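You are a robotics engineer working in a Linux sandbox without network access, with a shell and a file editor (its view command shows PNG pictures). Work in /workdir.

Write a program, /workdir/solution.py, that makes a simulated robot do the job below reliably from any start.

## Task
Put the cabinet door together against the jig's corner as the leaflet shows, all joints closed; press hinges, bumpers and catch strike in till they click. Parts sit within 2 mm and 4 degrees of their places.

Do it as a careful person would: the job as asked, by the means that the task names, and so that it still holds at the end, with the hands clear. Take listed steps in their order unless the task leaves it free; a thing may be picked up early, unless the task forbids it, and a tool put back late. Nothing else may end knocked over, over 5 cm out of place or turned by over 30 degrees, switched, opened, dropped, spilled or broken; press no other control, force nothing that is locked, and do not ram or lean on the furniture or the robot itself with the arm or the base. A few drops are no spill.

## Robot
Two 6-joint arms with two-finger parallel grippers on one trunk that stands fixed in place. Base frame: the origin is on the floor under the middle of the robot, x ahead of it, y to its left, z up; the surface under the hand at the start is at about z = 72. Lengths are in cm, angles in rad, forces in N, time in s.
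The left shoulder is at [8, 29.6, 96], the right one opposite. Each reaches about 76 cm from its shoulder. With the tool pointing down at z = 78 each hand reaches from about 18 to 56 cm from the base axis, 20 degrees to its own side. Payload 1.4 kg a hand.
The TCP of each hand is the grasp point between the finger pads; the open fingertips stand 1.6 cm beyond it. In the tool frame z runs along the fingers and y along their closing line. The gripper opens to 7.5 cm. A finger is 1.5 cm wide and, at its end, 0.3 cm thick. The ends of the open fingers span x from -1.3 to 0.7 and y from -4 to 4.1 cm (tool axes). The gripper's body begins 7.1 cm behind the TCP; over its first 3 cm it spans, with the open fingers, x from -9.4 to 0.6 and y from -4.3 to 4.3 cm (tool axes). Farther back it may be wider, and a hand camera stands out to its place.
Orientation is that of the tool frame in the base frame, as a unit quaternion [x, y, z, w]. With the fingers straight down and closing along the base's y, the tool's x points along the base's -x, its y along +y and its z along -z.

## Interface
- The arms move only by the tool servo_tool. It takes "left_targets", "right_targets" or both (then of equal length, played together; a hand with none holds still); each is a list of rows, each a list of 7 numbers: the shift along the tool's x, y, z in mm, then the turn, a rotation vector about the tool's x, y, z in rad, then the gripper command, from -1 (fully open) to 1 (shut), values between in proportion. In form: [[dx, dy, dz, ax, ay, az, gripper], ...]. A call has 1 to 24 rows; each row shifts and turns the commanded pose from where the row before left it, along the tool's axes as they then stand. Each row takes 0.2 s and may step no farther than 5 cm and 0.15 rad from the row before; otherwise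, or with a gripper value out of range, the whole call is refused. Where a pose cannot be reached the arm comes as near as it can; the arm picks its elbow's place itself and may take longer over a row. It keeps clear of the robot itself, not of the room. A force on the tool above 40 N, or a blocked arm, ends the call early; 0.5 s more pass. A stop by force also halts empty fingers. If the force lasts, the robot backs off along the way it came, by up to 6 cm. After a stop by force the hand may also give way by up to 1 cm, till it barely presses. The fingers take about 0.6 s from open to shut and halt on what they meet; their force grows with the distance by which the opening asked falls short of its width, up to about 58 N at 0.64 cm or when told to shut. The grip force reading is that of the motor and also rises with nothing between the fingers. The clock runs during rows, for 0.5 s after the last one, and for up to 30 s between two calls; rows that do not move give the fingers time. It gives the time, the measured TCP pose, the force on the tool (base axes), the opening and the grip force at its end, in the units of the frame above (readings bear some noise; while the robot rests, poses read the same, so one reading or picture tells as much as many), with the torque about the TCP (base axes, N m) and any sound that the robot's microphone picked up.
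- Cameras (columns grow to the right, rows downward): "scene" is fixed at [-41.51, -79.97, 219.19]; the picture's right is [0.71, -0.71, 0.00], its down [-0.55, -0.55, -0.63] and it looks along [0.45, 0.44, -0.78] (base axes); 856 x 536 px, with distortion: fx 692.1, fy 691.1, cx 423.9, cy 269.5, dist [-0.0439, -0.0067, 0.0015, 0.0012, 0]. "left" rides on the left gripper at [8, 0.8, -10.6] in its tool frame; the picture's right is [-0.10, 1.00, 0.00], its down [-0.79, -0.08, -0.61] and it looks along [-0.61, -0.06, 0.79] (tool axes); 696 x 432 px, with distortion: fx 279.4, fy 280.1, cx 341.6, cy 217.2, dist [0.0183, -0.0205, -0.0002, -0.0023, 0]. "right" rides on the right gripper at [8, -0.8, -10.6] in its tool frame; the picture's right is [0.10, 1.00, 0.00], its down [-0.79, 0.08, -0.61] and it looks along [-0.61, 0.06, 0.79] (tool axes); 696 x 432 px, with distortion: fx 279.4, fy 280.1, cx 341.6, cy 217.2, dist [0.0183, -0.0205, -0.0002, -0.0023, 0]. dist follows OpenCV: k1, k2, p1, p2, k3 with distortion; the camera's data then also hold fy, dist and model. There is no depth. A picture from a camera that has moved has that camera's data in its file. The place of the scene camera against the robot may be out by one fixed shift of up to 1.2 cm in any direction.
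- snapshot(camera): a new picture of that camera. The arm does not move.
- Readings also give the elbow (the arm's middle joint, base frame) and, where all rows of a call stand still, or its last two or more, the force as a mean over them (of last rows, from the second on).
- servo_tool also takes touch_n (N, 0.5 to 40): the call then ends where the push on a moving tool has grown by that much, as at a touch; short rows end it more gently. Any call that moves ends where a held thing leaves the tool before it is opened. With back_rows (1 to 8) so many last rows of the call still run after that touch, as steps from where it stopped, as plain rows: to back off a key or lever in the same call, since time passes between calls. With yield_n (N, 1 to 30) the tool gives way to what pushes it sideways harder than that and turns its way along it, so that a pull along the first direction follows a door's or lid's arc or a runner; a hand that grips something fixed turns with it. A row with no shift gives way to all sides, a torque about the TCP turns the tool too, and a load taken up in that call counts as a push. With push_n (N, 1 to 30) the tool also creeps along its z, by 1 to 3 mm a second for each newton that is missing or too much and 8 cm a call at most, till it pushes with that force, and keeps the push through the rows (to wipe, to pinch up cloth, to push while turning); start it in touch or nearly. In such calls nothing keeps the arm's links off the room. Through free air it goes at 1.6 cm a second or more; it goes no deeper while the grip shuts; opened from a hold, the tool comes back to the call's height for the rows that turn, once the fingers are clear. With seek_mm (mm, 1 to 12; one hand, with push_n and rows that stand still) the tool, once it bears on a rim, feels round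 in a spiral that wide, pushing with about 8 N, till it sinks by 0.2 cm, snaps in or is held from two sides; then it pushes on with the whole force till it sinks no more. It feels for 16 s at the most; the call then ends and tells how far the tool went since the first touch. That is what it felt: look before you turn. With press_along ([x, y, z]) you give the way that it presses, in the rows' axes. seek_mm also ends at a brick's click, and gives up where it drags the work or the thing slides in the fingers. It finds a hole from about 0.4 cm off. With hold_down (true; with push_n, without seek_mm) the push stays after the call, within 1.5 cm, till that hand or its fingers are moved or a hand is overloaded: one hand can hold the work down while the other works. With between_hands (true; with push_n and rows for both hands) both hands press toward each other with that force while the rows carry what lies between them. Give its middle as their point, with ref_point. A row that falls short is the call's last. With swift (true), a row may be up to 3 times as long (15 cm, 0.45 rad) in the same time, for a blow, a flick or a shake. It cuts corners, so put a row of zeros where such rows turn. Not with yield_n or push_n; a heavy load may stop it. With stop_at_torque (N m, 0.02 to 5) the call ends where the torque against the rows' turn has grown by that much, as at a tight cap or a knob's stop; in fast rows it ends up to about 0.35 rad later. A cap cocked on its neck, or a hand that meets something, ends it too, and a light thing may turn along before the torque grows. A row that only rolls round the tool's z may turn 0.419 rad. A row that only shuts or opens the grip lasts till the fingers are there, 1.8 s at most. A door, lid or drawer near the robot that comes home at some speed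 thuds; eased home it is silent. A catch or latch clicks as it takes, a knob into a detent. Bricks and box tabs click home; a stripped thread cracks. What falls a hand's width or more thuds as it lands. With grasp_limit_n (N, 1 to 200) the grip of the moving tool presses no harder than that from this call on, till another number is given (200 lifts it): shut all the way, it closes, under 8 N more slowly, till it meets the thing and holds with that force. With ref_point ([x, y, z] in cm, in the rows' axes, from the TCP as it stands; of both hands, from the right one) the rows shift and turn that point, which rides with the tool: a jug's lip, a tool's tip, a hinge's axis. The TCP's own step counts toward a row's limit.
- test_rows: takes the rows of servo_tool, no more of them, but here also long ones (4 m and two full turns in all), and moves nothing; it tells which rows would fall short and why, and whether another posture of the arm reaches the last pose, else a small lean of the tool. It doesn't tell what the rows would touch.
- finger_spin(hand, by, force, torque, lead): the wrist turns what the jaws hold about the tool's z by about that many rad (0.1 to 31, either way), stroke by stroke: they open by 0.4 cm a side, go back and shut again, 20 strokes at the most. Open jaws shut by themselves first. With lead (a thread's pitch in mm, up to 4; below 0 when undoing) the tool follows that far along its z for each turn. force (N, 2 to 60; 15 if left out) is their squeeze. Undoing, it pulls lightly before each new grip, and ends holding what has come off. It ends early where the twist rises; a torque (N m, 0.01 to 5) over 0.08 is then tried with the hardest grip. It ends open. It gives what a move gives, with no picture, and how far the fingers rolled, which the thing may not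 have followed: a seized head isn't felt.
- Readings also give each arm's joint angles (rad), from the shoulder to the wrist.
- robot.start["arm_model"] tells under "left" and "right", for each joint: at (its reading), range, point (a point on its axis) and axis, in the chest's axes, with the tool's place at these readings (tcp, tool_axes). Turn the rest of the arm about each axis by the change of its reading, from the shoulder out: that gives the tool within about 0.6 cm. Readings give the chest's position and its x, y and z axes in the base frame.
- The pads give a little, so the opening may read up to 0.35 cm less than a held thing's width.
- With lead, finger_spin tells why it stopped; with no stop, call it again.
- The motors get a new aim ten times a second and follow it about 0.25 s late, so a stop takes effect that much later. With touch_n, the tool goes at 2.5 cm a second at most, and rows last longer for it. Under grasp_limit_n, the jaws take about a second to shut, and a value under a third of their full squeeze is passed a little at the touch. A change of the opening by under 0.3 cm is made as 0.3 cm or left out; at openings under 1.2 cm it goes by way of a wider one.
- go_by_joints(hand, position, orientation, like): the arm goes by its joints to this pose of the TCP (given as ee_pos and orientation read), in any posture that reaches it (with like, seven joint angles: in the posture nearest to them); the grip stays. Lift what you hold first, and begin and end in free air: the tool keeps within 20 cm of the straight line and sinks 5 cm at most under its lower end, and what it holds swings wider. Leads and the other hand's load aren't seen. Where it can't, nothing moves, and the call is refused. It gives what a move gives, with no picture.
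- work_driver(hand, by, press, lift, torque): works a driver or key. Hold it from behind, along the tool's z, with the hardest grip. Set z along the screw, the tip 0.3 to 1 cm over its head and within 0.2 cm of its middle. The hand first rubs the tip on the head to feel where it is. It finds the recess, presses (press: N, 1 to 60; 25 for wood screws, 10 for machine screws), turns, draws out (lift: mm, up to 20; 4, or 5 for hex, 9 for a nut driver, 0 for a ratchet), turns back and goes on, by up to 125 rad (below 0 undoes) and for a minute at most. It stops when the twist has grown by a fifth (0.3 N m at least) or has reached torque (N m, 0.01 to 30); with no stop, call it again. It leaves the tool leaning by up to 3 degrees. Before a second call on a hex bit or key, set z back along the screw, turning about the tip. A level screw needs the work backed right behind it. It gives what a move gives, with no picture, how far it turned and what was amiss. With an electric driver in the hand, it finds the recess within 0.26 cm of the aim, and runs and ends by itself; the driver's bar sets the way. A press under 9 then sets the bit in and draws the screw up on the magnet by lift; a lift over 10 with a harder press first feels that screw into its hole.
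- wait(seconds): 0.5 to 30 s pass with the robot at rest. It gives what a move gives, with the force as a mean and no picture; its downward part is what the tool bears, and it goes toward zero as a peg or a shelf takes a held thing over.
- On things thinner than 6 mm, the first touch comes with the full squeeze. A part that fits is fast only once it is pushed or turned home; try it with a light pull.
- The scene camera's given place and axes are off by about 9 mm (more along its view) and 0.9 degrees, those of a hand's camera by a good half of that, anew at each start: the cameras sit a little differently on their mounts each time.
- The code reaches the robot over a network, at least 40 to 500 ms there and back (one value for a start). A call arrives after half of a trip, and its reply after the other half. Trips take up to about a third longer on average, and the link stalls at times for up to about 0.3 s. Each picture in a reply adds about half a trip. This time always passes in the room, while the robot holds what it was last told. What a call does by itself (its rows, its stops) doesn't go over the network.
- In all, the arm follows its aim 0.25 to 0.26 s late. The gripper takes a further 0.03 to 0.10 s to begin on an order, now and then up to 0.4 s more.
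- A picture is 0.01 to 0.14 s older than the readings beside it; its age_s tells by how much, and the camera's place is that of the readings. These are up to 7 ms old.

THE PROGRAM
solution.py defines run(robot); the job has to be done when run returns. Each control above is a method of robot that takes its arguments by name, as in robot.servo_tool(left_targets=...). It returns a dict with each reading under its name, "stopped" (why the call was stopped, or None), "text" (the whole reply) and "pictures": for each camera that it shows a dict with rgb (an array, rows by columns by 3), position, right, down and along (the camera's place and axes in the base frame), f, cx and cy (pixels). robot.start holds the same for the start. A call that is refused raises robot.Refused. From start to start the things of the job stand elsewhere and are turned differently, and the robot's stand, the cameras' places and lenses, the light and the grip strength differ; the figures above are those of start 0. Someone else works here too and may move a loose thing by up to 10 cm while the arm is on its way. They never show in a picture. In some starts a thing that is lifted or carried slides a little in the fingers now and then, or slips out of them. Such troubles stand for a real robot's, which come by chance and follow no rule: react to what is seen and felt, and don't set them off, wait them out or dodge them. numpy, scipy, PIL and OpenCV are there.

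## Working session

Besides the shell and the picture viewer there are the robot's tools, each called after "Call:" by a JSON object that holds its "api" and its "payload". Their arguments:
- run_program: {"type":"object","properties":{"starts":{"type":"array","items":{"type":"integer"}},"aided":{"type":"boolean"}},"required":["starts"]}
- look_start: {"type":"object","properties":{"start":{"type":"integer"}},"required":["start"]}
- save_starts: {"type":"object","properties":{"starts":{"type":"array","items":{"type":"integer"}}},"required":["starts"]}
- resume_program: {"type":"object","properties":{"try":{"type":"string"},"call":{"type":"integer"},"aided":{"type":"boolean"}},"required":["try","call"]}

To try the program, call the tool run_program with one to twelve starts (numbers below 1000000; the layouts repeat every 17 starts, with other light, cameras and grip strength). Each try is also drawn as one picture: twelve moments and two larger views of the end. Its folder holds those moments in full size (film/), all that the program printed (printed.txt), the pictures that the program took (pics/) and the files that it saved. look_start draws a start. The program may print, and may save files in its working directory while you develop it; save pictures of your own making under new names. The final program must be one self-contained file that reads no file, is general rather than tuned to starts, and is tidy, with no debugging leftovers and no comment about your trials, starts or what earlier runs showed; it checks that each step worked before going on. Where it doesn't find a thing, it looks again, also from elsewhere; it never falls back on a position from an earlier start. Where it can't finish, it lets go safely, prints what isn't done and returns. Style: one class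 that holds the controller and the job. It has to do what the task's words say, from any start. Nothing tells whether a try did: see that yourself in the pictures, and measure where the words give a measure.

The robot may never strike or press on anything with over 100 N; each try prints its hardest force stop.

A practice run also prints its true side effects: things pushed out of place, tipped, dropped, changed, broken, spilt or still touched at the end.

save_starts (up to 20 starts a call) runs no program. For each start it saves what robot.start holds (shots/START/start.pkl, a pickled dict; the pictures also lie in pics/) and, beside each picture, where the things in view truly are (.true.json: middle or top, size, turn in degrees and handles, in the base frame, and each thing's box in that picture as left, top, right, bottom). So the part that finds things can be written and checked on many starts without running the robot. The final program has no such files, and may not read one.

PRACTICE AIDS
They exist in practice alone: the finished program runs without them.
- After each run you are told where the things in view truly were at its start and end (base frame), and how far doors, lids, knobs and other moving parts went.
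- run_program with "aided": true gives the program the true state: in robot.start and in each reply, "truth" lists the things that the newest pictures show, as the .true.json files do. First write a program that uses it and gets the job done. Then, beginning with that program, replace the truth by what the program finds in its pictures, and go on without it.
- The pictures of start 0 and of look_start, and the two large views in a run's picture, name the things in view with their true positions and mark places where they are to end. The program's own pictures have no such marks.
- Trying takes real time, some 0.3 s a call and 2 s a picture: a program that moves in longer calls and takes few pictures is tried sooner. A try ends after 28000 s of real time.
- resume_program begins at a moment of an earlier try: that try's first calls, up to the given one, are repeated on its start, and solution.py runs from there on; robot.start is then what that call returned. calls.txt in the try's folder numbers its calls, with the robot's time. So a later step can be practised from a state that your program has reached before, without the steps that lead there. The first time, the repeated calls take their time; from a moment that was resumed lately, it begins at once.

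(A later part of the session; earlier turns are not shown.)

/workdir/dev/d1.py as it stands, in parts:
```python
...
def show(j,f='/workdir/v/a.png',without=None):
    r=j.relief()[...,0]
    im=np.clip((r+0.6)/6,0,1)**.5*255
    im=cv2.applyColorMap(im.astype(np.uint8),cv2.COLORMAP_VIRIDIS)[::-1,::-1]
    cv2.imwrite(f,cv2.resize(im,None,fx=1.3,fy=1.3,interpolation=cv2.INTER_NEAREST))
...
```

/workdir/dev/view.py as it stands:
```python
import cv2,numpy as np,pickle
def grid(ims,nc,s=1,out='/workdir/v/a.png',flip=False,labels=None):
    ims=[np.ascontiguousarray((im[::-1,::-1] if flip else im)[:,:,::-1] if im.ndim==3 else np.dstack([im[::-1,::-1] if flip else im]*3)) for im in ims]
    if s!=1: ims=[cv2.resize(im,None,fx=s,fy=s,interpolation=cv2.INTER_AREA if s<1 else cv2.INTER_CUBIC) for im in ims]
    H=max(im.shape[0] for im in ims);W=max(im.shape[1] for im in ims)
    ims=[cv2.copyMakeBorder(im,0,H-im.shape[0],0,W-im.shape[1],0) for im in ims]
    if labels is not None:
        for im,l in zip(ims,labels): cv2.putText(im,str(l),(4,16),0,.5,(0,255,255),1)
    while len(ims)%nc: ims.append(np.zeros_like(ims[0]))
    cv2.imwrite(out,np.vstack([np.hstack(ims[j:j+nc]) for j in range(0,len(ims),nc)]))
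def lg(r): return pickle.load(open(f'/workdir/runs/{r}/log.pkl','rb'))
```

Call:
{"api": "run_program", "payload": {"starts": [160,161,162,163,164,165,166,167,168,169], "aided": false}}

```text
start 160: the program ran to its end; ended at 1988 s after 1151 calls; force stops 0; side effects: none; picture: runs/049_start160/film.png
truly, at the start (base frame, cm): hinge stile middle [40.6, 30.8, 72.9], turned -1.0 degrees; catch stile middle [37.5, 21.2, 72.9], turned -179.0 degrees; door rail middle [30.2, 39.6, 72.9], turned -101.0 degrees; door rail middle [54.0, 41.6, 72.9], turned -90.0 degrees; door plank middle [34.0, -21.6, 73.2], turned 4.0 degrees; door plank middle [35.8, -28.9, 73.2], turned 4.0 degrees; door plank middle [33.3, -36.6, 73.2], turned -4.0 degrees; cup hinge middle [52.1, -35.3, 73.1], turned 18.0 degrees; cup hinge middle [59.2, -45.1, 73.1], turned 178.0 degrees; press-in bumper middle [38.7, -44.2, 72.7], turned -24.0 degrees; catch strike middle [51.4, -28.1, 72.9], turned -115.0 degrees; press-in bumper middle [65.3, -31.5, 72.7], turned -179.0 degrees; leg socket middle [32.5, -58.5, 74.0], turned -97.0 degrees; leg socket middle [41.5, -58.5, 74.0], turned -82.0 degrees; leg socket middle [32.5, -67.5, 74.0], turned -85.0 degrees; leg socket middle [41.5, -67.5, 74.0], turned -93.0 degrees
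truly, at the end (base frame, cm): hinge stile middle [49.0, 0.0, 73.5], turned -90.0 degrees; catch stile middle [31.5, 0.0, 73.5], turned -90.0 degrees; door rail middle [40.2, 11.5, 73.5], turned -90.0 degrees; door rail middle [40.2, -11.4, 73.5], turned 90.0 degrees; door plank middle [35.8, 0.1, 73.5], turned 90.0 degrees; door plank middle [40.2, 0.1, 73.5], turned 90.0 degrees; door plank middle [44.7, 0.0, 73.5], turned 90.0 degrees; cup hinge middle [49.5, 8.0, 77.3], turned -90.0 degrees; cup hinge middle [49.5, -8.0, 77.3], turned -90.0 degrees; press-in bumper middle [30.5, 11.5, 74.6], turned 102.0 degrees; catch strike middle [30.5, 0.0, 74.5], turned -56.0 degrees; press-in bumper middle [30.5, -11.5, 74.6], turned -81.0 degrees; leg socket middle [32.5, -58.5, 74.0], turned -97.0 degrees; leg socket middle [41.5, -58.5, 74.0], turned -82.0 degrees; leg socket middle [32.5, -67.5, 74.0], turned -85.0 degrees; cabinet leg middle [50.2, -49.8, 75.7], turned -90.0 degrees
After 495 s a step has failed: the plank has slipped out.
The door is together, and its hardware has clicked in.

start 161: the program ran to its end; ended at 2074 s after 1045 calls; force stops 0; side effects: none; picture: runs/049_start161/film.png
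truly, at the start (base frame, cm): hinge stile middle [42.2, 44.6, 72.9], turned 0.0 degrees; catch stile middle [36.5, 36.5, 72.9], turned -176.0 degrees; door rail middle [34.2, 54.7, 72.9], turned -93.0 degrees; door rail middle [50.2, 53.4, 72.9], turned -99.0 degrees; door plank middle [35.4, -7.4, 73.2], turned 7.0 degrees; door plank middle [36.2, -15.8, 73.2], turned 2.0 degrees; door plank middle [33.9, -24.5, 73.2], turned 1.0 degrees; cup hinge middle [28.9, -33.0, 73.1], turned 158.0 degrees; cup hinge middle [63.0, -22.5, 73.7], turned -109.0 degrees; press-in bumper middle [50.4, -17.3, 72.7], turned -133.0 degrees; catch strike middle [43.3, 12.2, 73.5], turned 124.0 degrees; press-in bumper middle [64.2, -12.1, 72.7], turned 43.0 degrees; door leaflet middle [63.2, 16.8, 85.3], turned -89.0 degrees; cabinet leg middle [50.2, -34.8, 75.7], turned -90.0 degrees
truly, at the end (base frame, cm): hinge stile middle [49.0, 15.0, 73.5], turned -90.0 degrees; catch stile middle [31.5, 15.0, 73.5], turned -90.0 degrees; door rail middle [40.2, 26.5, 73.5], turned -90.0 degrees; door rail middle [40.2, 3.6, 73.5], turned 90.0 degrees; door plank middle [35.9, 15.1, 73.5], turned -90.0 degrees; door plank middle [40.3, 15.1, 73.5], turned 90.0 degrees; door plank middle [44.8, 15.1, 73.5], turned 90.0 degrees; cup hinge middle [49.5, 23.0, 77.3], turned -90.0 degrees; cup hinge middle [49.5, 7.0, 77.3], turned -90.0 degrees; press-in bumper middle [30.5, 3.5, 74.6], turned -31.0 degrees; catch strike middle [30.5, 15.0, 74.5], turned 117.0 degrees; press-in bumper middle [30.5, 26.5, 74.6], turned 44.0 degrees; leg socket middle [32.5, -52.5, 74.0], turned -85.0 degrees; leg socket middle [32.5, -43.5, 74.0], turned -97.0 degrees; leg socket middle [41.5, -52.5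, 74.0], turned -93.0 degrees; leg socket middle [41.5, -43.5, 74.0], turned -82.0 degrees
The door is together, and its hardware has clicked in.

start 162: the program ran to its end; ended at 3280 s after 1741 calls; force stops 11, the hardest at 49 N; side effects: none; picture: runs/049_start162/film.png
truly, at the start (base frame, cm): hinge stile middle [40.8, 43.7, 72.9], turned 1.0 degrees; catch stile middle [37.7, 35.6, 72.9], turned -2.0 degrees; door rail middle [33.8, 55.5, 72.9], turned -98.0 degrees; door rail middle [64.4, 51.9, 72.9], turned -78.0 degrees; door plank middle [34.4, -7.0, 73.2], turned -2.0 degrees; door plank middle [37.7, -14.6, 73.2], turned 3.0 degrees; door plank middle [36.4, -21.6, 73.2], turned -3.0 degrees; cup hinge middle [39.7, -31.4, 73.1], turned 96.0 degrees; cup hinge middle [62.6, -27.7, 73.1], turned -107.0 degrees; press-in bumper middle [47.7, 17.8, 73.3], turned -167.0 degrees; catch strike middle [67.3, -20.1, 72.9], turned -62.0 degrees; press-in bumper middle [68.1, -15.2, 72.7], turned -122.0 degrees; door leaflet middle [63.4, 17.5, 85.3], turned -90.0 degrees
truly, at the end (base frame, cm): hinge stile middle [48.9, 13.9, 73.5], turned -90.0 degrees; catch stile middle [28.8, 14.5, 73.5], turned -90.0 degrees; door rail middle [39.4, 24.5, 73.5], turned -89.0 degrees; door rail middle [39.6, 1.4, 73.5], turned 91.0 degrees; door plank middle [34.8, 12.7, 73.5], turned -89.0 degrees; door plank middle [43.9, 13.1, 73.5], turned 90.0 degrees; door plank middle [39.3, 12.9, 73.5], turned 91.0 degrees; cup hinge middle [49.3, 5.9, 77.3], turned -90.0 degrees; cup hinge middle [49.3, 21.9, 77.3], turned -90.0 degrees; press-in bumper middle [27.9, 26.0, 74.6], turned 83.0 degrees; catch strike middle [27.8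, 14.5, 74.5], turned 27.0 degrees; press-in bumper middle [48.6, -15.3, 72.7], turned 0.0 degrees; leg socket middle [32.5, -52.5, 74.0], turned -85.0 degrees; leg socket middle [32.5, -43.5, 74.0], turned -97.0 degrees; leg socket middle [41.5, -52.5, 74.0], turned -93.0 degrees; leg socket middle [41.5, -43.5, 74.0], turned -82.0 degrees
After 1844 s a step has failed: the fingers missed the bumper.
After 1923 s a step has failed: the fingers missed the bumper.
After 1996 s a step has failed: the fingers don't get round the bumper.
After 2316 s a step has failed: the catch strike isn't in its hole.
After 2378 s a step has failed: the catch strike has slipped out.
After 2647 s a step has failed: the fingers don't get round the catch strike.
After 2782 s a step has failed: the fingers don't get round the catch strike.
After 3026 s a step has failed: the fingers don't get round the catch strike.
After 3270 s a step has failed: the fingers don't get round the catch strike.
Not done: the fingers don't get round the catch strike. Still to be fitted: nothing.

start 163: the program ran to its end; ended at 1876 s after 1106 calls; force stops 0; side effects: none; picture: runs/049_start163/film.png
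truly, at the start (base frame, cm): hinge stile middle [44.9, 49.9, 72.9], turned -2.0 degrees; catch stile middle [42.8, 40.2, 72.9], turned 1.0 degrees; door rail middle [36.5, 60.8, 72.9], turned -86.0 degrees; door rail middle [54.2, 58.0, 72.9], turned -86.0 degrees; door plank middle [38.0, -2.1, 73.2], turned 4.0 degrees; door plank middle [41.3, -10.3, 73.2], turned 0.0 degrees; door plank middle [42.1, -17.7, 73.2], turned 1.0 degrees; cup hinge middle [67.0, -14.8, 73.1], turned -151.0 degrees; cup hinge middle [46.9, -28.0, 73.1], turned -10.0 degrees; press-in bumper middle [59.8, -22.1, 72.7], turned 166.0 degrees; catch strike middle [58.1, -8.0, 72.9], turned 46.0 degrees; press-in bumper middle [48.8, 8.5, 73.3], turned 174.0 degrees; leg socket middle [37.5, -38.5, 74.0], turned -97.0 degrees; leg socket middle [37.5, -47.5, 74.0], turned -85.0 degrees; leg socket middle [46.5, -38.5, 74.0], turned -82.0 degrees; leg socket middle [46.5, -47.5, 74.0], turned -93.0 degrees
truly, at the end (base frame, cm): hinge stile middle [54.0, 20.0, 73.5], turned -90.0 degrees; catch stile middle [36.5, 20.0, 73.5], turned -90.0 degrees; door rail middle [45.2, 31.5, 73.5], turned -90.0 degrees; door rail middle [45.2, 8.6, 73.5], turned 90.0 degrees; door plank middle [49.8, 20.1, 73.5], turned -90.0 degrees; door plank middle [45.3, 20.1, 73.5], turned -90.0 degrees; door plank middle [40.9, 20.1, 73.5], turned 90.0 degrees; cup hinge middle [54.5, 12.0, 77.3], turned -90.0 degrees; cup hinge middle [54.5, 28.0, 77.3], turned -90.0 degrees; press-in bumper middle [35.5, 8.5, 74.6], turned -96.0 degrees; catch strike middle [35.5, 20.0, 74.5], turned 86.0 degrees; press-in bumper middle [35.5, 31.5, 74.6], turned 71.0 degrees; leg socket middle [37.5, -47.5, 74.0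], turned -85.0 degrees; leg socket middle [37.5, -38.5, 74.0], turned -97.0 degrees; leg socket middle [46.5, -47.5, 74.0], turned -93.0 degrees; leg socket middle [46.5, -38.5, 74.0], turned -82.0 degrees
After 779 s a step has failed: the rail has slipped out.
The door is together, and its hardware has clicked in.

start 164: the program ran to its end; ended at 2386 s after 1191 calls; force stops 0; side effects: none; picture: runs/049_start164/film.png
truly, at the start (base frame, cm): hinge stile middle [39.7, 49.9, 72.9], turned 0.0 degrees; catch stile middle [33.3, 42.4, 72.9], turned 1.0 degrees; door rail middle [27.5, 59.2, 72.9], turned -91.0 degrees; door rail middle [51.5, 60.2, 72.9], turned -79.0 degrees; door plank middle [31.0, -0.7, 73.2], turned 0.0 degrees; door plank middle [29.7, -8.0, 73.2], turned 7.0 degrees; door plank middle [29.7, -21.0, 72.9], turned 6.0 degrees; cup hinge middle [52.5, -19.4, 73.1], turned 109.0 degrees; cup hinge middle [62.9, -12.1, 73.1], turned 101.0 degrees; press-in bumper middle [45.7, 20.8, 73.3], turned -127.0 degrees; catch strike middle [41.1, 26.4, 73.5], turned -163.0 degrees; press-in bumper middle [61.8, -19.8, 72.7], turned -53.0 degrees; door leaflet middle [58.4, 22.5, 85.3], turned -90.0 degrees; cabinet leg middle [45.2, -29.8, 75.7], turned -90.0 degrees
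truly, at the end (base frame, cm): hinge stile middle [44.0, 20.0, 73.5], turned -90.0 degrees; catch stile middle [26.5, 20.0, 73.5], turned -90.0 degrees; door rail middle [35.2, 31.5, 73.5], turned -90.0 degrees; door rail middle [35.2, 8.6, 73.5], turned 90.0 degrees; door plank middle [35.3, 20.1, 73.5], turned -91.0 degrees; door plank middle [39.8, 20.1, 73.5], turned -90.0 degrees; door plank middle [30.8, 20.1, 73.5], turned -91.0 degrees; cup hinge middle [44.5, 28.0, 77.3], turned -90.0 degrees; cup hinge middle [44.5, 12.0, 77.3], turned -90.0 degrees; press-in bumper middle [25.5, 31.5, 74.6], turned 83.0 degrees; catch strike middle [25.5, 20.0, 74.5], turned -57.0 degrees; press-in bumper middle [25.5, 8.5, 74.6], turned -54.0 degrees; leg socket middle [27.5, -47.5, 74.0], turned -85.0 degrees; leg socket middle [36.5, -47.5, 74.0], turned -93.0 degrees; leg socket middle [27.5, -38.5, 74.0], turned -97.0 degrees; leg socket middle [36.5, -38.5, 74.0], turned -82.0 degrees
After 1474 s a step has failed: the hinge has slipped out.
The door is together, and its hardware has clicked in.

start 165: the program ran to its end; ended at 1978 s after 1186 calls; force stops 0; side effects: none; picture: runs/049_start165/film.png
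truly, at the start (base frame, cm): hinge stile middle [43.5, 39.0, 72.9], turned 1.0 degrees; catch stile middle [36.9, 29.5, 72.9], turned -1.0 degrees; door rail middle [31.5, 47.2, 72.9], turned 89.0 degrees; door rail middle [53.4, 48.1, 72.9], turned 74.0 degrees; door plank middle [42.4, -11.8, 73.2], turned -3.0 degrees; door plank middle [34.4, -19.8, 73.2], turned 6.0 degrees; door plank middle [34.8, -31.7, 72.9], turned -11.0 degrees; cup hinge middle [60.5, -11.9, 73.3], turned -149.0 degrees; cup hinge middle [62.0, -30.0, 73.1], turned -175.0 degrees; press-in bumper middle [50.4, -30.3, 72.7], turned -73.0 degrees; catch strike middle [44.3, 6.0, 73.5], turned 123.0 degrees; press-in bumper middle [50.5, -9.2, 72.7], turned 89.0 degrees; leg socket middle [32.5, -48.5, 74.0], turned -97.0 degrees; leg socket middle [41.5, -48.5, 74.0], turned -82.0 degrees; leg socket middle [32.5, -57.5, 74.0], turned -85.0 degrees; leg socket middle [41.5, -57.5, 74.0], turned -93.0 degrees
truly, at the end (base frame, cm): hinge stile middle [49.0, 10.0, 73.5], turned -90.0 degrees; catch stile middle [31.5, 10.0, 73.5], turned -90.0 degrees; door rail middle [40.2, 21.5, 73.5], turned -90.0 degrees; door rail middle [40.2, -1.3, 73.5], turned 90.0 degrees; door plank middle [44.7, 10.1, 73.5], turned 90.0 degrees; door plank middle [35.8, 10.1, 73.5], turned 90.0 degrees; door plank middle [40.3, 10.1, 73.5], turned 90.0 degrees; cup hinge middle [49.5, 18.0, 77.3], turned -90.0 degrees; cup hinge middle [49.5, 2.0, 77.3], turned -90.0 degrees; press-in bumper middle [30.5, -1.5, 74.6], turned -44.0 degrees; catch strike middle [30.5, 10.0, 74.5], turned 97.0 degrees; press-in bumper middle [30.5, 21.5, 74.6], turned 48.0 degrees; leg socket middle [32.5, -48.5, 74.0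], turned -97.0 degrees; leg socket middle [32.5, -57.5, 74.0], turned -85.0 degrees; leg socket middle [41.5, -48.5, 74.0], turned -82.0 degrees; leg socket middle [41.5, -57.5, 74.0], turned -93.0 degrees
After 480 s a step has failed: the plank has slipped out.
The door is together, and its hardware has clicked in.

start 166: the program ran to its end; ended at 1908 s after 1144 calls; force stops 0; side effects: none; picture: runs/049_start166/film.png
truly, at the start (base frame, cm): hinge stile middle [37.0, 38.8, 72.9], turned 3.0 degrees; catch stile middle [37.2, 30.6, 72.9], turned -1.0 degrees; door rail middle [31.1, 47.9, 72.9], turned -94.0 degrees; door rail middle [49.1, 49.0, 72.9], turned -85.0 degrees; door plank middle [35.0, -13.4, 73.2], turned 0.0 degrees; door plank middle [35.5, -19.7, 73.2], turned 0.0 degrees; door plank middle [36.9, -30.6, 73.0], turned -2.0 degrees; cup hinge middle [51.4, -19.2, 73.1], turned 23.0 degrees; cup hinge middle [65.1, -30.7, 73.1], turned -54.0 degrees; press-in bumper middle [56.2, -33.9, 72.7], turned -99.0 degrees; catch strike middle [43.5, -40.4, 72.9], turned 73.0 degrees; press-in bumper middle [60.4, -18.4, 72.7], turned -141.0 degrees; leg socket middle [32.5, -48.5, 74.0], turned -97.0 degrees; leg socket middle [41.5, -48.5, 74.0], turned -82.0 degrees; leg socket middle [32.5, -57.5, 74.0], turned -85.0 degrees; leg socket middle [41.5, -57.5, 74.0], turned -93.0 degrees
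truly, at the end (base frame, cm): hinge stile middle [49.0, 10.0, 73.5], turned -90.0 degrees; catch stile middle [31.5, 10.0, 73.5], turned -90.0 degrees; door rail middle [40.2, 21.5, 73.5], turned -90.0 degrees; door rail middle [40.2, -1.5, 73.5], turned 90.0 degrees; door plank middle [35.9, 10.0, 73.5], turned 90.0 degrees; door plank middle [40.3, 10.1, 73.5], turned 90.0 degrees; door plank middle [44.8, 10.0, 73.5], turned 90.0 degrees; cup hinge middle [49.5, 18.0, 77.3], turned -91.0 degrees; cup hinge middle [49.5, 2.0, 77.3], turned -90.0 degrees; press-in bumper middle [30.5, 21.5, 74.6], turned 84.0 degrees; catch strike middle [30.5, 10.0, 74.5], turned -52.0 degrees; press-in bumper middle [30.5, -1.5, 74.6], turned -65.0 degrees; leg socket middle [32.5, -48.5, 74.0], turned -97.0 degrees; leg socket middle [32.5, -57.5, 74.0], turned -85.0 degrees; leg socket middle [41.5, -48.5, 74.0], turned -82.0 degrees; leg socket middle [41.5, -57.5, 74.0], turned -93.0 degrees
After 1223 s a step has failed: the hinge has slipped out.
The door is together, and its hardware has clicked in.

start 167: the program ran to its end; ended at 3229 s after 1686 calls; force stops 2, the hardest at 44 N; side effects: none; picture: runs/049_start167/film.png
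truly, at the start (base frame, cm): hinge stile middle [37.3, 41.1, 72.9], turned -2.0 degrees; catch stile middle [37.4, 32.4, 72.9], turned 1.0 degrees; door rail middle [35.0, 51.5, 72.9], turned -92.0 degrees; door rail middle [59.7, 50.3, 72.9], turned -78.0 degrees; door plank middle [37.7, -11.2, 73.2], turned 4.0 degrees; door plank middle [37.0, -20.7, 73.2], turned 2.0 degrees; door plank middle [38.6, -31.2, 72.8], turned 4.0 degrees; cup hinge middle [66.0, -25.9, 73.1], turned -140.0 degrees; cup hinge middle [64.1, -16.4, 73.1], turned -112.0 degrees; press-in bumper middle [38.4, 9.9, 73.3], turned -80.0 degrees; catch strike middle [51.7, -21.9, 72.9], turned -156.0 degrees; press-in bumper middle [49.0, 5.5, 73.3], turned -125.0 degrees; leg socket middle [32.5, -48.5, 74.0], turned -97.0 degrees; leg socket middle [41.5, -48.5, 74.0], turned -82.0 degrees; cabinet leg middle [50.2, -39.8, 75.7], turned -90.0 degrees; cabinet leg middle [50.2, -46.2, 75.7], turned -90.0 degrees
truly, at the end (base frame, cm): hinge stile middle [49.0, 10.0, 73.5], turned -90.0 degrees; catch stile middle [31.5, 10.0, 73.5], turned -90.0 degrees; door rail middle [40.2, 21.5, 73.5], turned -90.0 degrees; door rail middle [40.2, -1.4, 73.5], turned 90.0 degrees; door plank middle [44.7, 10.1, 73.5], turned 91.0 degrees; door plank middle [40.2, 10.1, 73.5], turned 91.0 degrees; door plank middle [35.8, 10.1, 73.5], turned -89.0 degrees; cup hinge middle [49.5, 18.0, 77.3], turned -90.0 degrees; cup hinge middle [49.5, 2.0, 77.3], turned -90.0 degrees; press-in bumper middle [30.5, -1.5, 74.6], turned -46.0 degrees; catch strike middle [30.5, 10.0, 74.5], turned -115.0 degrees; press-in bumper middle [30.5, 21.5, 74.6], turned 101.0 degrees; leg socket middle [32.5, -48.5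, 74.0], turned -97.0 degrees; leg socket middle [32.5, -57.5, 74.0], turned -85.0 degrees; leg socket middle [41.5, -48.5, 74.0], turned -82.0 degrees; leg socket middle [41.5, -57.5, 74.0], turned -93.0 degrees
After 741 s a step has failed: the plank doesn't lie flat.
After 1093 s a step has failed: the plank doesn't lie flat.
After 1130 s a step has failed: the fingers missed the plank.
After 1667 s a step has failed: the rail doesn't lie flat.
After 1805 s a step has failed: the rail doesn't lie flat.
After 2272 s a step has failed: the fingers don't get round the hinge.
The door is together, and its hardware has clicked in.

start 168: the program ran to its end; ended at 2433 s after 1272 calls; force stops 0; side effects: none; picture: runs/049_start168/film.png
truly, at the start (base frame, cm): hinge stile middle [39.9, 51.1, 72.9], turned 0.0 degrees; catch stile middle [38.1, 40.7, 72.9], turned 6.0 degrees; door rail middle [30.0, 59.5, 72.9], turned -98.0 degrees; door rail middle [50.9, 60.8, 72.9], turned 77.0 degrees; door plank middle [36.5, -3.4, 73.2], turned 0.0 degrees; door plank middle [36.5, -10.5, 73.2], turned -1.0 degrees; door plank middle [34.7, -17.5, 73.2], turned 2.0 degrees; cup hinge middle [66.4, -18.9, 73.1], turned -69.0 degrees; cup hinge middle [36.2, -27.6, 73.1], turned -151.0 degrees; press-in bumper middle [54.0, -1.9, 72.7], turned -46.0 degrees; catch strike middle [49.7, -7.3, 72.9], turned 100.0 degrees; press-in bumper middle [34.4, 17.0, 73.3], turned -112.0 degrees; cabinet leg middle [50.2, -29.8, 75.7], turned -90.0 degrees; leg socket middle [32.5, -38.5, 74.0], turned -97.0 degrees; door leaflet middle [64.0, 23.7, 85.3], turned -90.0 degrees
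truly, at the end (base frame, cm): hinge stile middle [49.0, 20.0, 73.5], turned -90.0 degrees; catch stile middle [31.5, 20.0, 73.5], turned -90.0 degrees; door rail middle [40.2, 31.5, 73.5], turned -90.0 degrees; door rail middle [40.2, 8.5, 73.5], turned 90.0 degrees; door plank middle [35.8, 20.1, 73.5], turned -90.0 degrees; door plank middle [44.7, 20.1, 73.5], turned -90.0 degrees; door plank middle [40.3, 20.1, 73.5], turned 90.0 degrees; cup hinge middle [49.5, 12.0, 77.3], turned -90.0 degrees; press-in bumper middle [30.5, 8.5, 74.6], turned 14.0 degrees; catch strike middle [30.5, 20.0, 74.5], turned 105.0 degrees; press-in bumper middle [30.5, 31.5, 74.6], turned 45.0 degrees; leg socket middle [32.5, -47.5, 74.0], turned -85.0 degrees; leg socket middle [32.5, -38.5, 74.0], turned -97.0 degrees; leg socket middle [41.5, -47.5, 74.0], turned -93.0 degrees; leg socket middle [41.5, -38.5, 74.0], turned -82.0 degrees; cabinet leg middle [50.2, -49.0, 75.7], turned -90.0 degrees
After 1916 s a step has failed: the bumper doesn't go into its hole.
After 2143 s a step has failed: the bumper doesn't go into its hole.
The door is together, and its hardware has clicked in.

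start 169: the program ran to its end; ended at 2086 s after 1109 calls; force stops 0; side effects: none; picture: runs/049_start169/film.png
truly, at the start (base frame, cm): hinge stile middle [38.4, 41.8, 72.9], turned 0.0 degrees; catch stile middle [38.2, 31.4, 72.9], turned -3.0 degrees; door rail middle [30.7, 49.9, 72.9], turned -101.0 degrees; door rail middle [61.8, 45.6, 72.9], turned -118.0 degrees; door plank middle [34.9, -12.4, 73.2], turned -6.0 degrees; door plank middle [35.1, -21.1, 73.2], turned 0.0 degrees; door plank middle [32.7, -30.2, 73.1], turned -3.0 degrees; cup hinge middle [67.4, -15.3, 73.1], turned -12.0 degrees; cup hinge middle [51.0, -30.5, 73.1], turned 121.0 degrees; press-in bumper middle [34.3, -36.8, 72.7], turned -22.0 degrees; catch strike middle [44.2, -1.6, 73.5], turned -160.0 degrees; press-in bumper middle [48.9, -18.5, 72.7], turned -41.0 degrees; door leaflet middle [63.4, 12.5, 85.3], turned -90.0 degrees; cabinet leg middle [50.2, -39.8, 75.7], turned -90.0 degrees; leg socket middle [32.5, -48.5, 74.0], turned -97.0 degrees; leg socket middle [41.5, -48.5, 74.0], turned -82.0 degrees
truly, at the end (base frame, cm): hinge stile middle [49.0, 10.0, 73.5], turned -90.0 degrees; catch stile middle [31.5, 10.0, 73.5], turned -90.0 degrees; door rail middle [40.2, 21.5, 73.5], turned -90.0 degrees; door rail middle [40.2, -1.3, 73.5], turned 90.0 degrees; door plank middle [35.8, 10.1, 73.5], turned 91.0 degrees; door plank middle [40.2, 10.1, 73.5], turned 91.0 degrees; door plank middle [44.7, 10.1, 73.5], turned 91.0 degrees; cup hinge middle [49.5, 2.0, 77.3], turned -89.0 degrees; cup hinge middle [49.5, 18.0, 77.3], turned -90.0 degrees; press-in bumper middle [30.5, 21.5, 74.6], turned 67.0 degrees; catch strike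 middle [30.5, 10.0, 74.5], turned 153.0 degrees; press-in bumper middle [30.5, -1.5, 74.6], turned -49.0 degrees; leg socket middle [32.5, -48.5, 74.0], turned -97.0 degrees; leg socket middle [32.5, -57.5, 74.0], turned -85.0 degrees; leg socket middle [41.5, -48.5, 74.0], turned -82.0 degrees; leg socket middle [41.5, -57.5, 74.0], turned -93.0 degrees
The door is together, and its hardware has clicked in.
```

```bash
cd /workdir; cmp solution.py dev/tidy_C.py && echo same; ls runs/049_start162 runs/049_start162/film; ls runs/049_start162/pics | head -8; ls runs/049_start162/pics | wc -l; cat runs/049_start162/pics/$(ls runs/049_start162/pics | grep json | tail -1); grep -c . runs/049_start162/calls.txt; tail -3 runs/049_start162/calls.txt
```

```text
same
runs/049_start162:
calls.txt
film
film.png
pics
printed.txt
solution.py

runs/049_start162/film:
00_0s.png
01_76s.png
02_163s.png
03_341s.png
04_523s.png
05_887s.png
06_1092s.png
07_1494s.png
08_1837s.png
09_2504s.png
10_2922s.png
11_3280s.png
000_left.json
000_left.png
000_right.json
000_right.png
000_scene.json
000_scene.png
005_left.json
005_left.png
576
{"position": [45.32, -28.48, 78.26], "right": [-0.9953, -0.053, -0.0815], "down": [-0.0867, 0.1065, 0.9905], "along": [-0.0438, 0.9929, -0.1106], "f": 279.4, "cx": 341.6, "cy": 217.2, "fy": 280.1, "dist": [0.0183, -0.0205, -0.0002, -0.0023, 0], "model": "radial", "age_s": 0.119}1741
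1739 3274.0 s servo_tool
1740 3278.3 s servo_tool
1741 3279.9 s servo_tool
```

View /workdir/runs/049_start168/film.png

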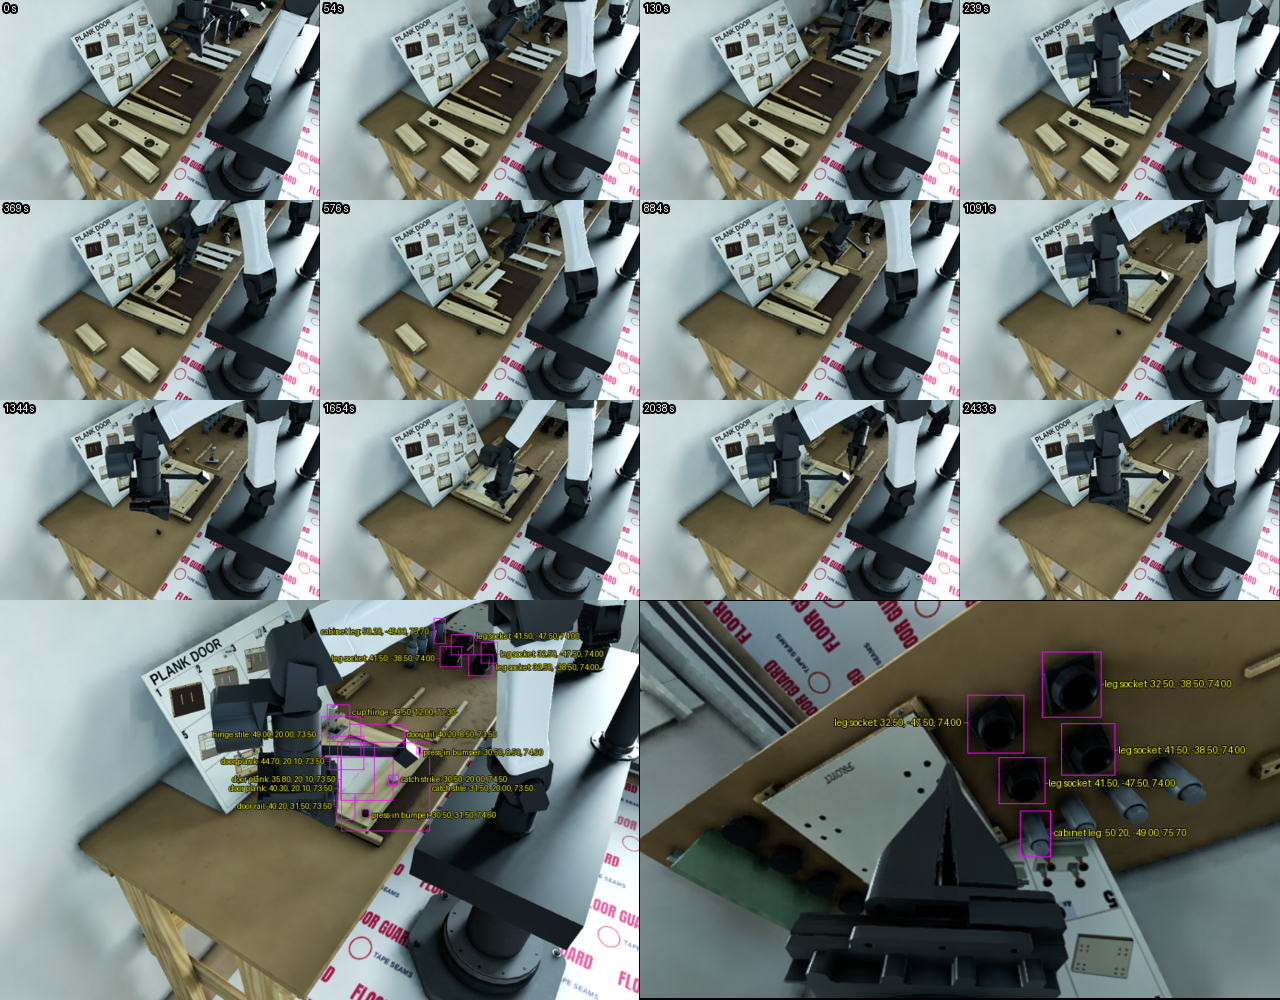

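```bash
cd /workdir/dev; cat > pv.py <<'E'
import sys,glob,cv2,numpy as np
from view import grid as show
def bright(im): return np.clip(255*(im/255.*(90/max(np.median(im),20)))**.8,0,255).astype(np.uint8)
def pics(run):
    T={int(l.split()[0]):float(l.split()[1]) for l in open(f'/workdir/runs/{run}/calls.txt')}
    out=[]
    for f in glob.glob(f'/workdir/runs/{run}/pics/*.png'):
        n=int(f.split('/')[-1].split('_')[0]); out.append((T.get(n,T.get(n-1,0)),n,f))
    return sorted(out)
if __name__=='__main__':
    P=[p for p in pics(sys.argv[1]) if float(sys.argv[2])<=p[0]<=float(sys.argv[3])][::int(sys.argv[4]) if len(sys.argv)>4 else 1]
    cols=3 if len(P)<=9 else 4 if len(P)<=16 else 5
    show([bright(cv2.imread(f)[:,:,::-1]) for _,_,f in P],cols,min(1,2.7/cols),labels=['%.0f %s'%(t,f.split('_')[-1][0]) for t,_,f in P]); print(len(P))
E
python3 pv.py 049_start168 2290 2440; cp ../v/a.png ../v/b.png; python3 pv.py 049_start162 1640 2010; cp ../v/a.png ../v/c.png; python3 pv.py 049_start162 2010 2400
```

```text
9
23
9
```

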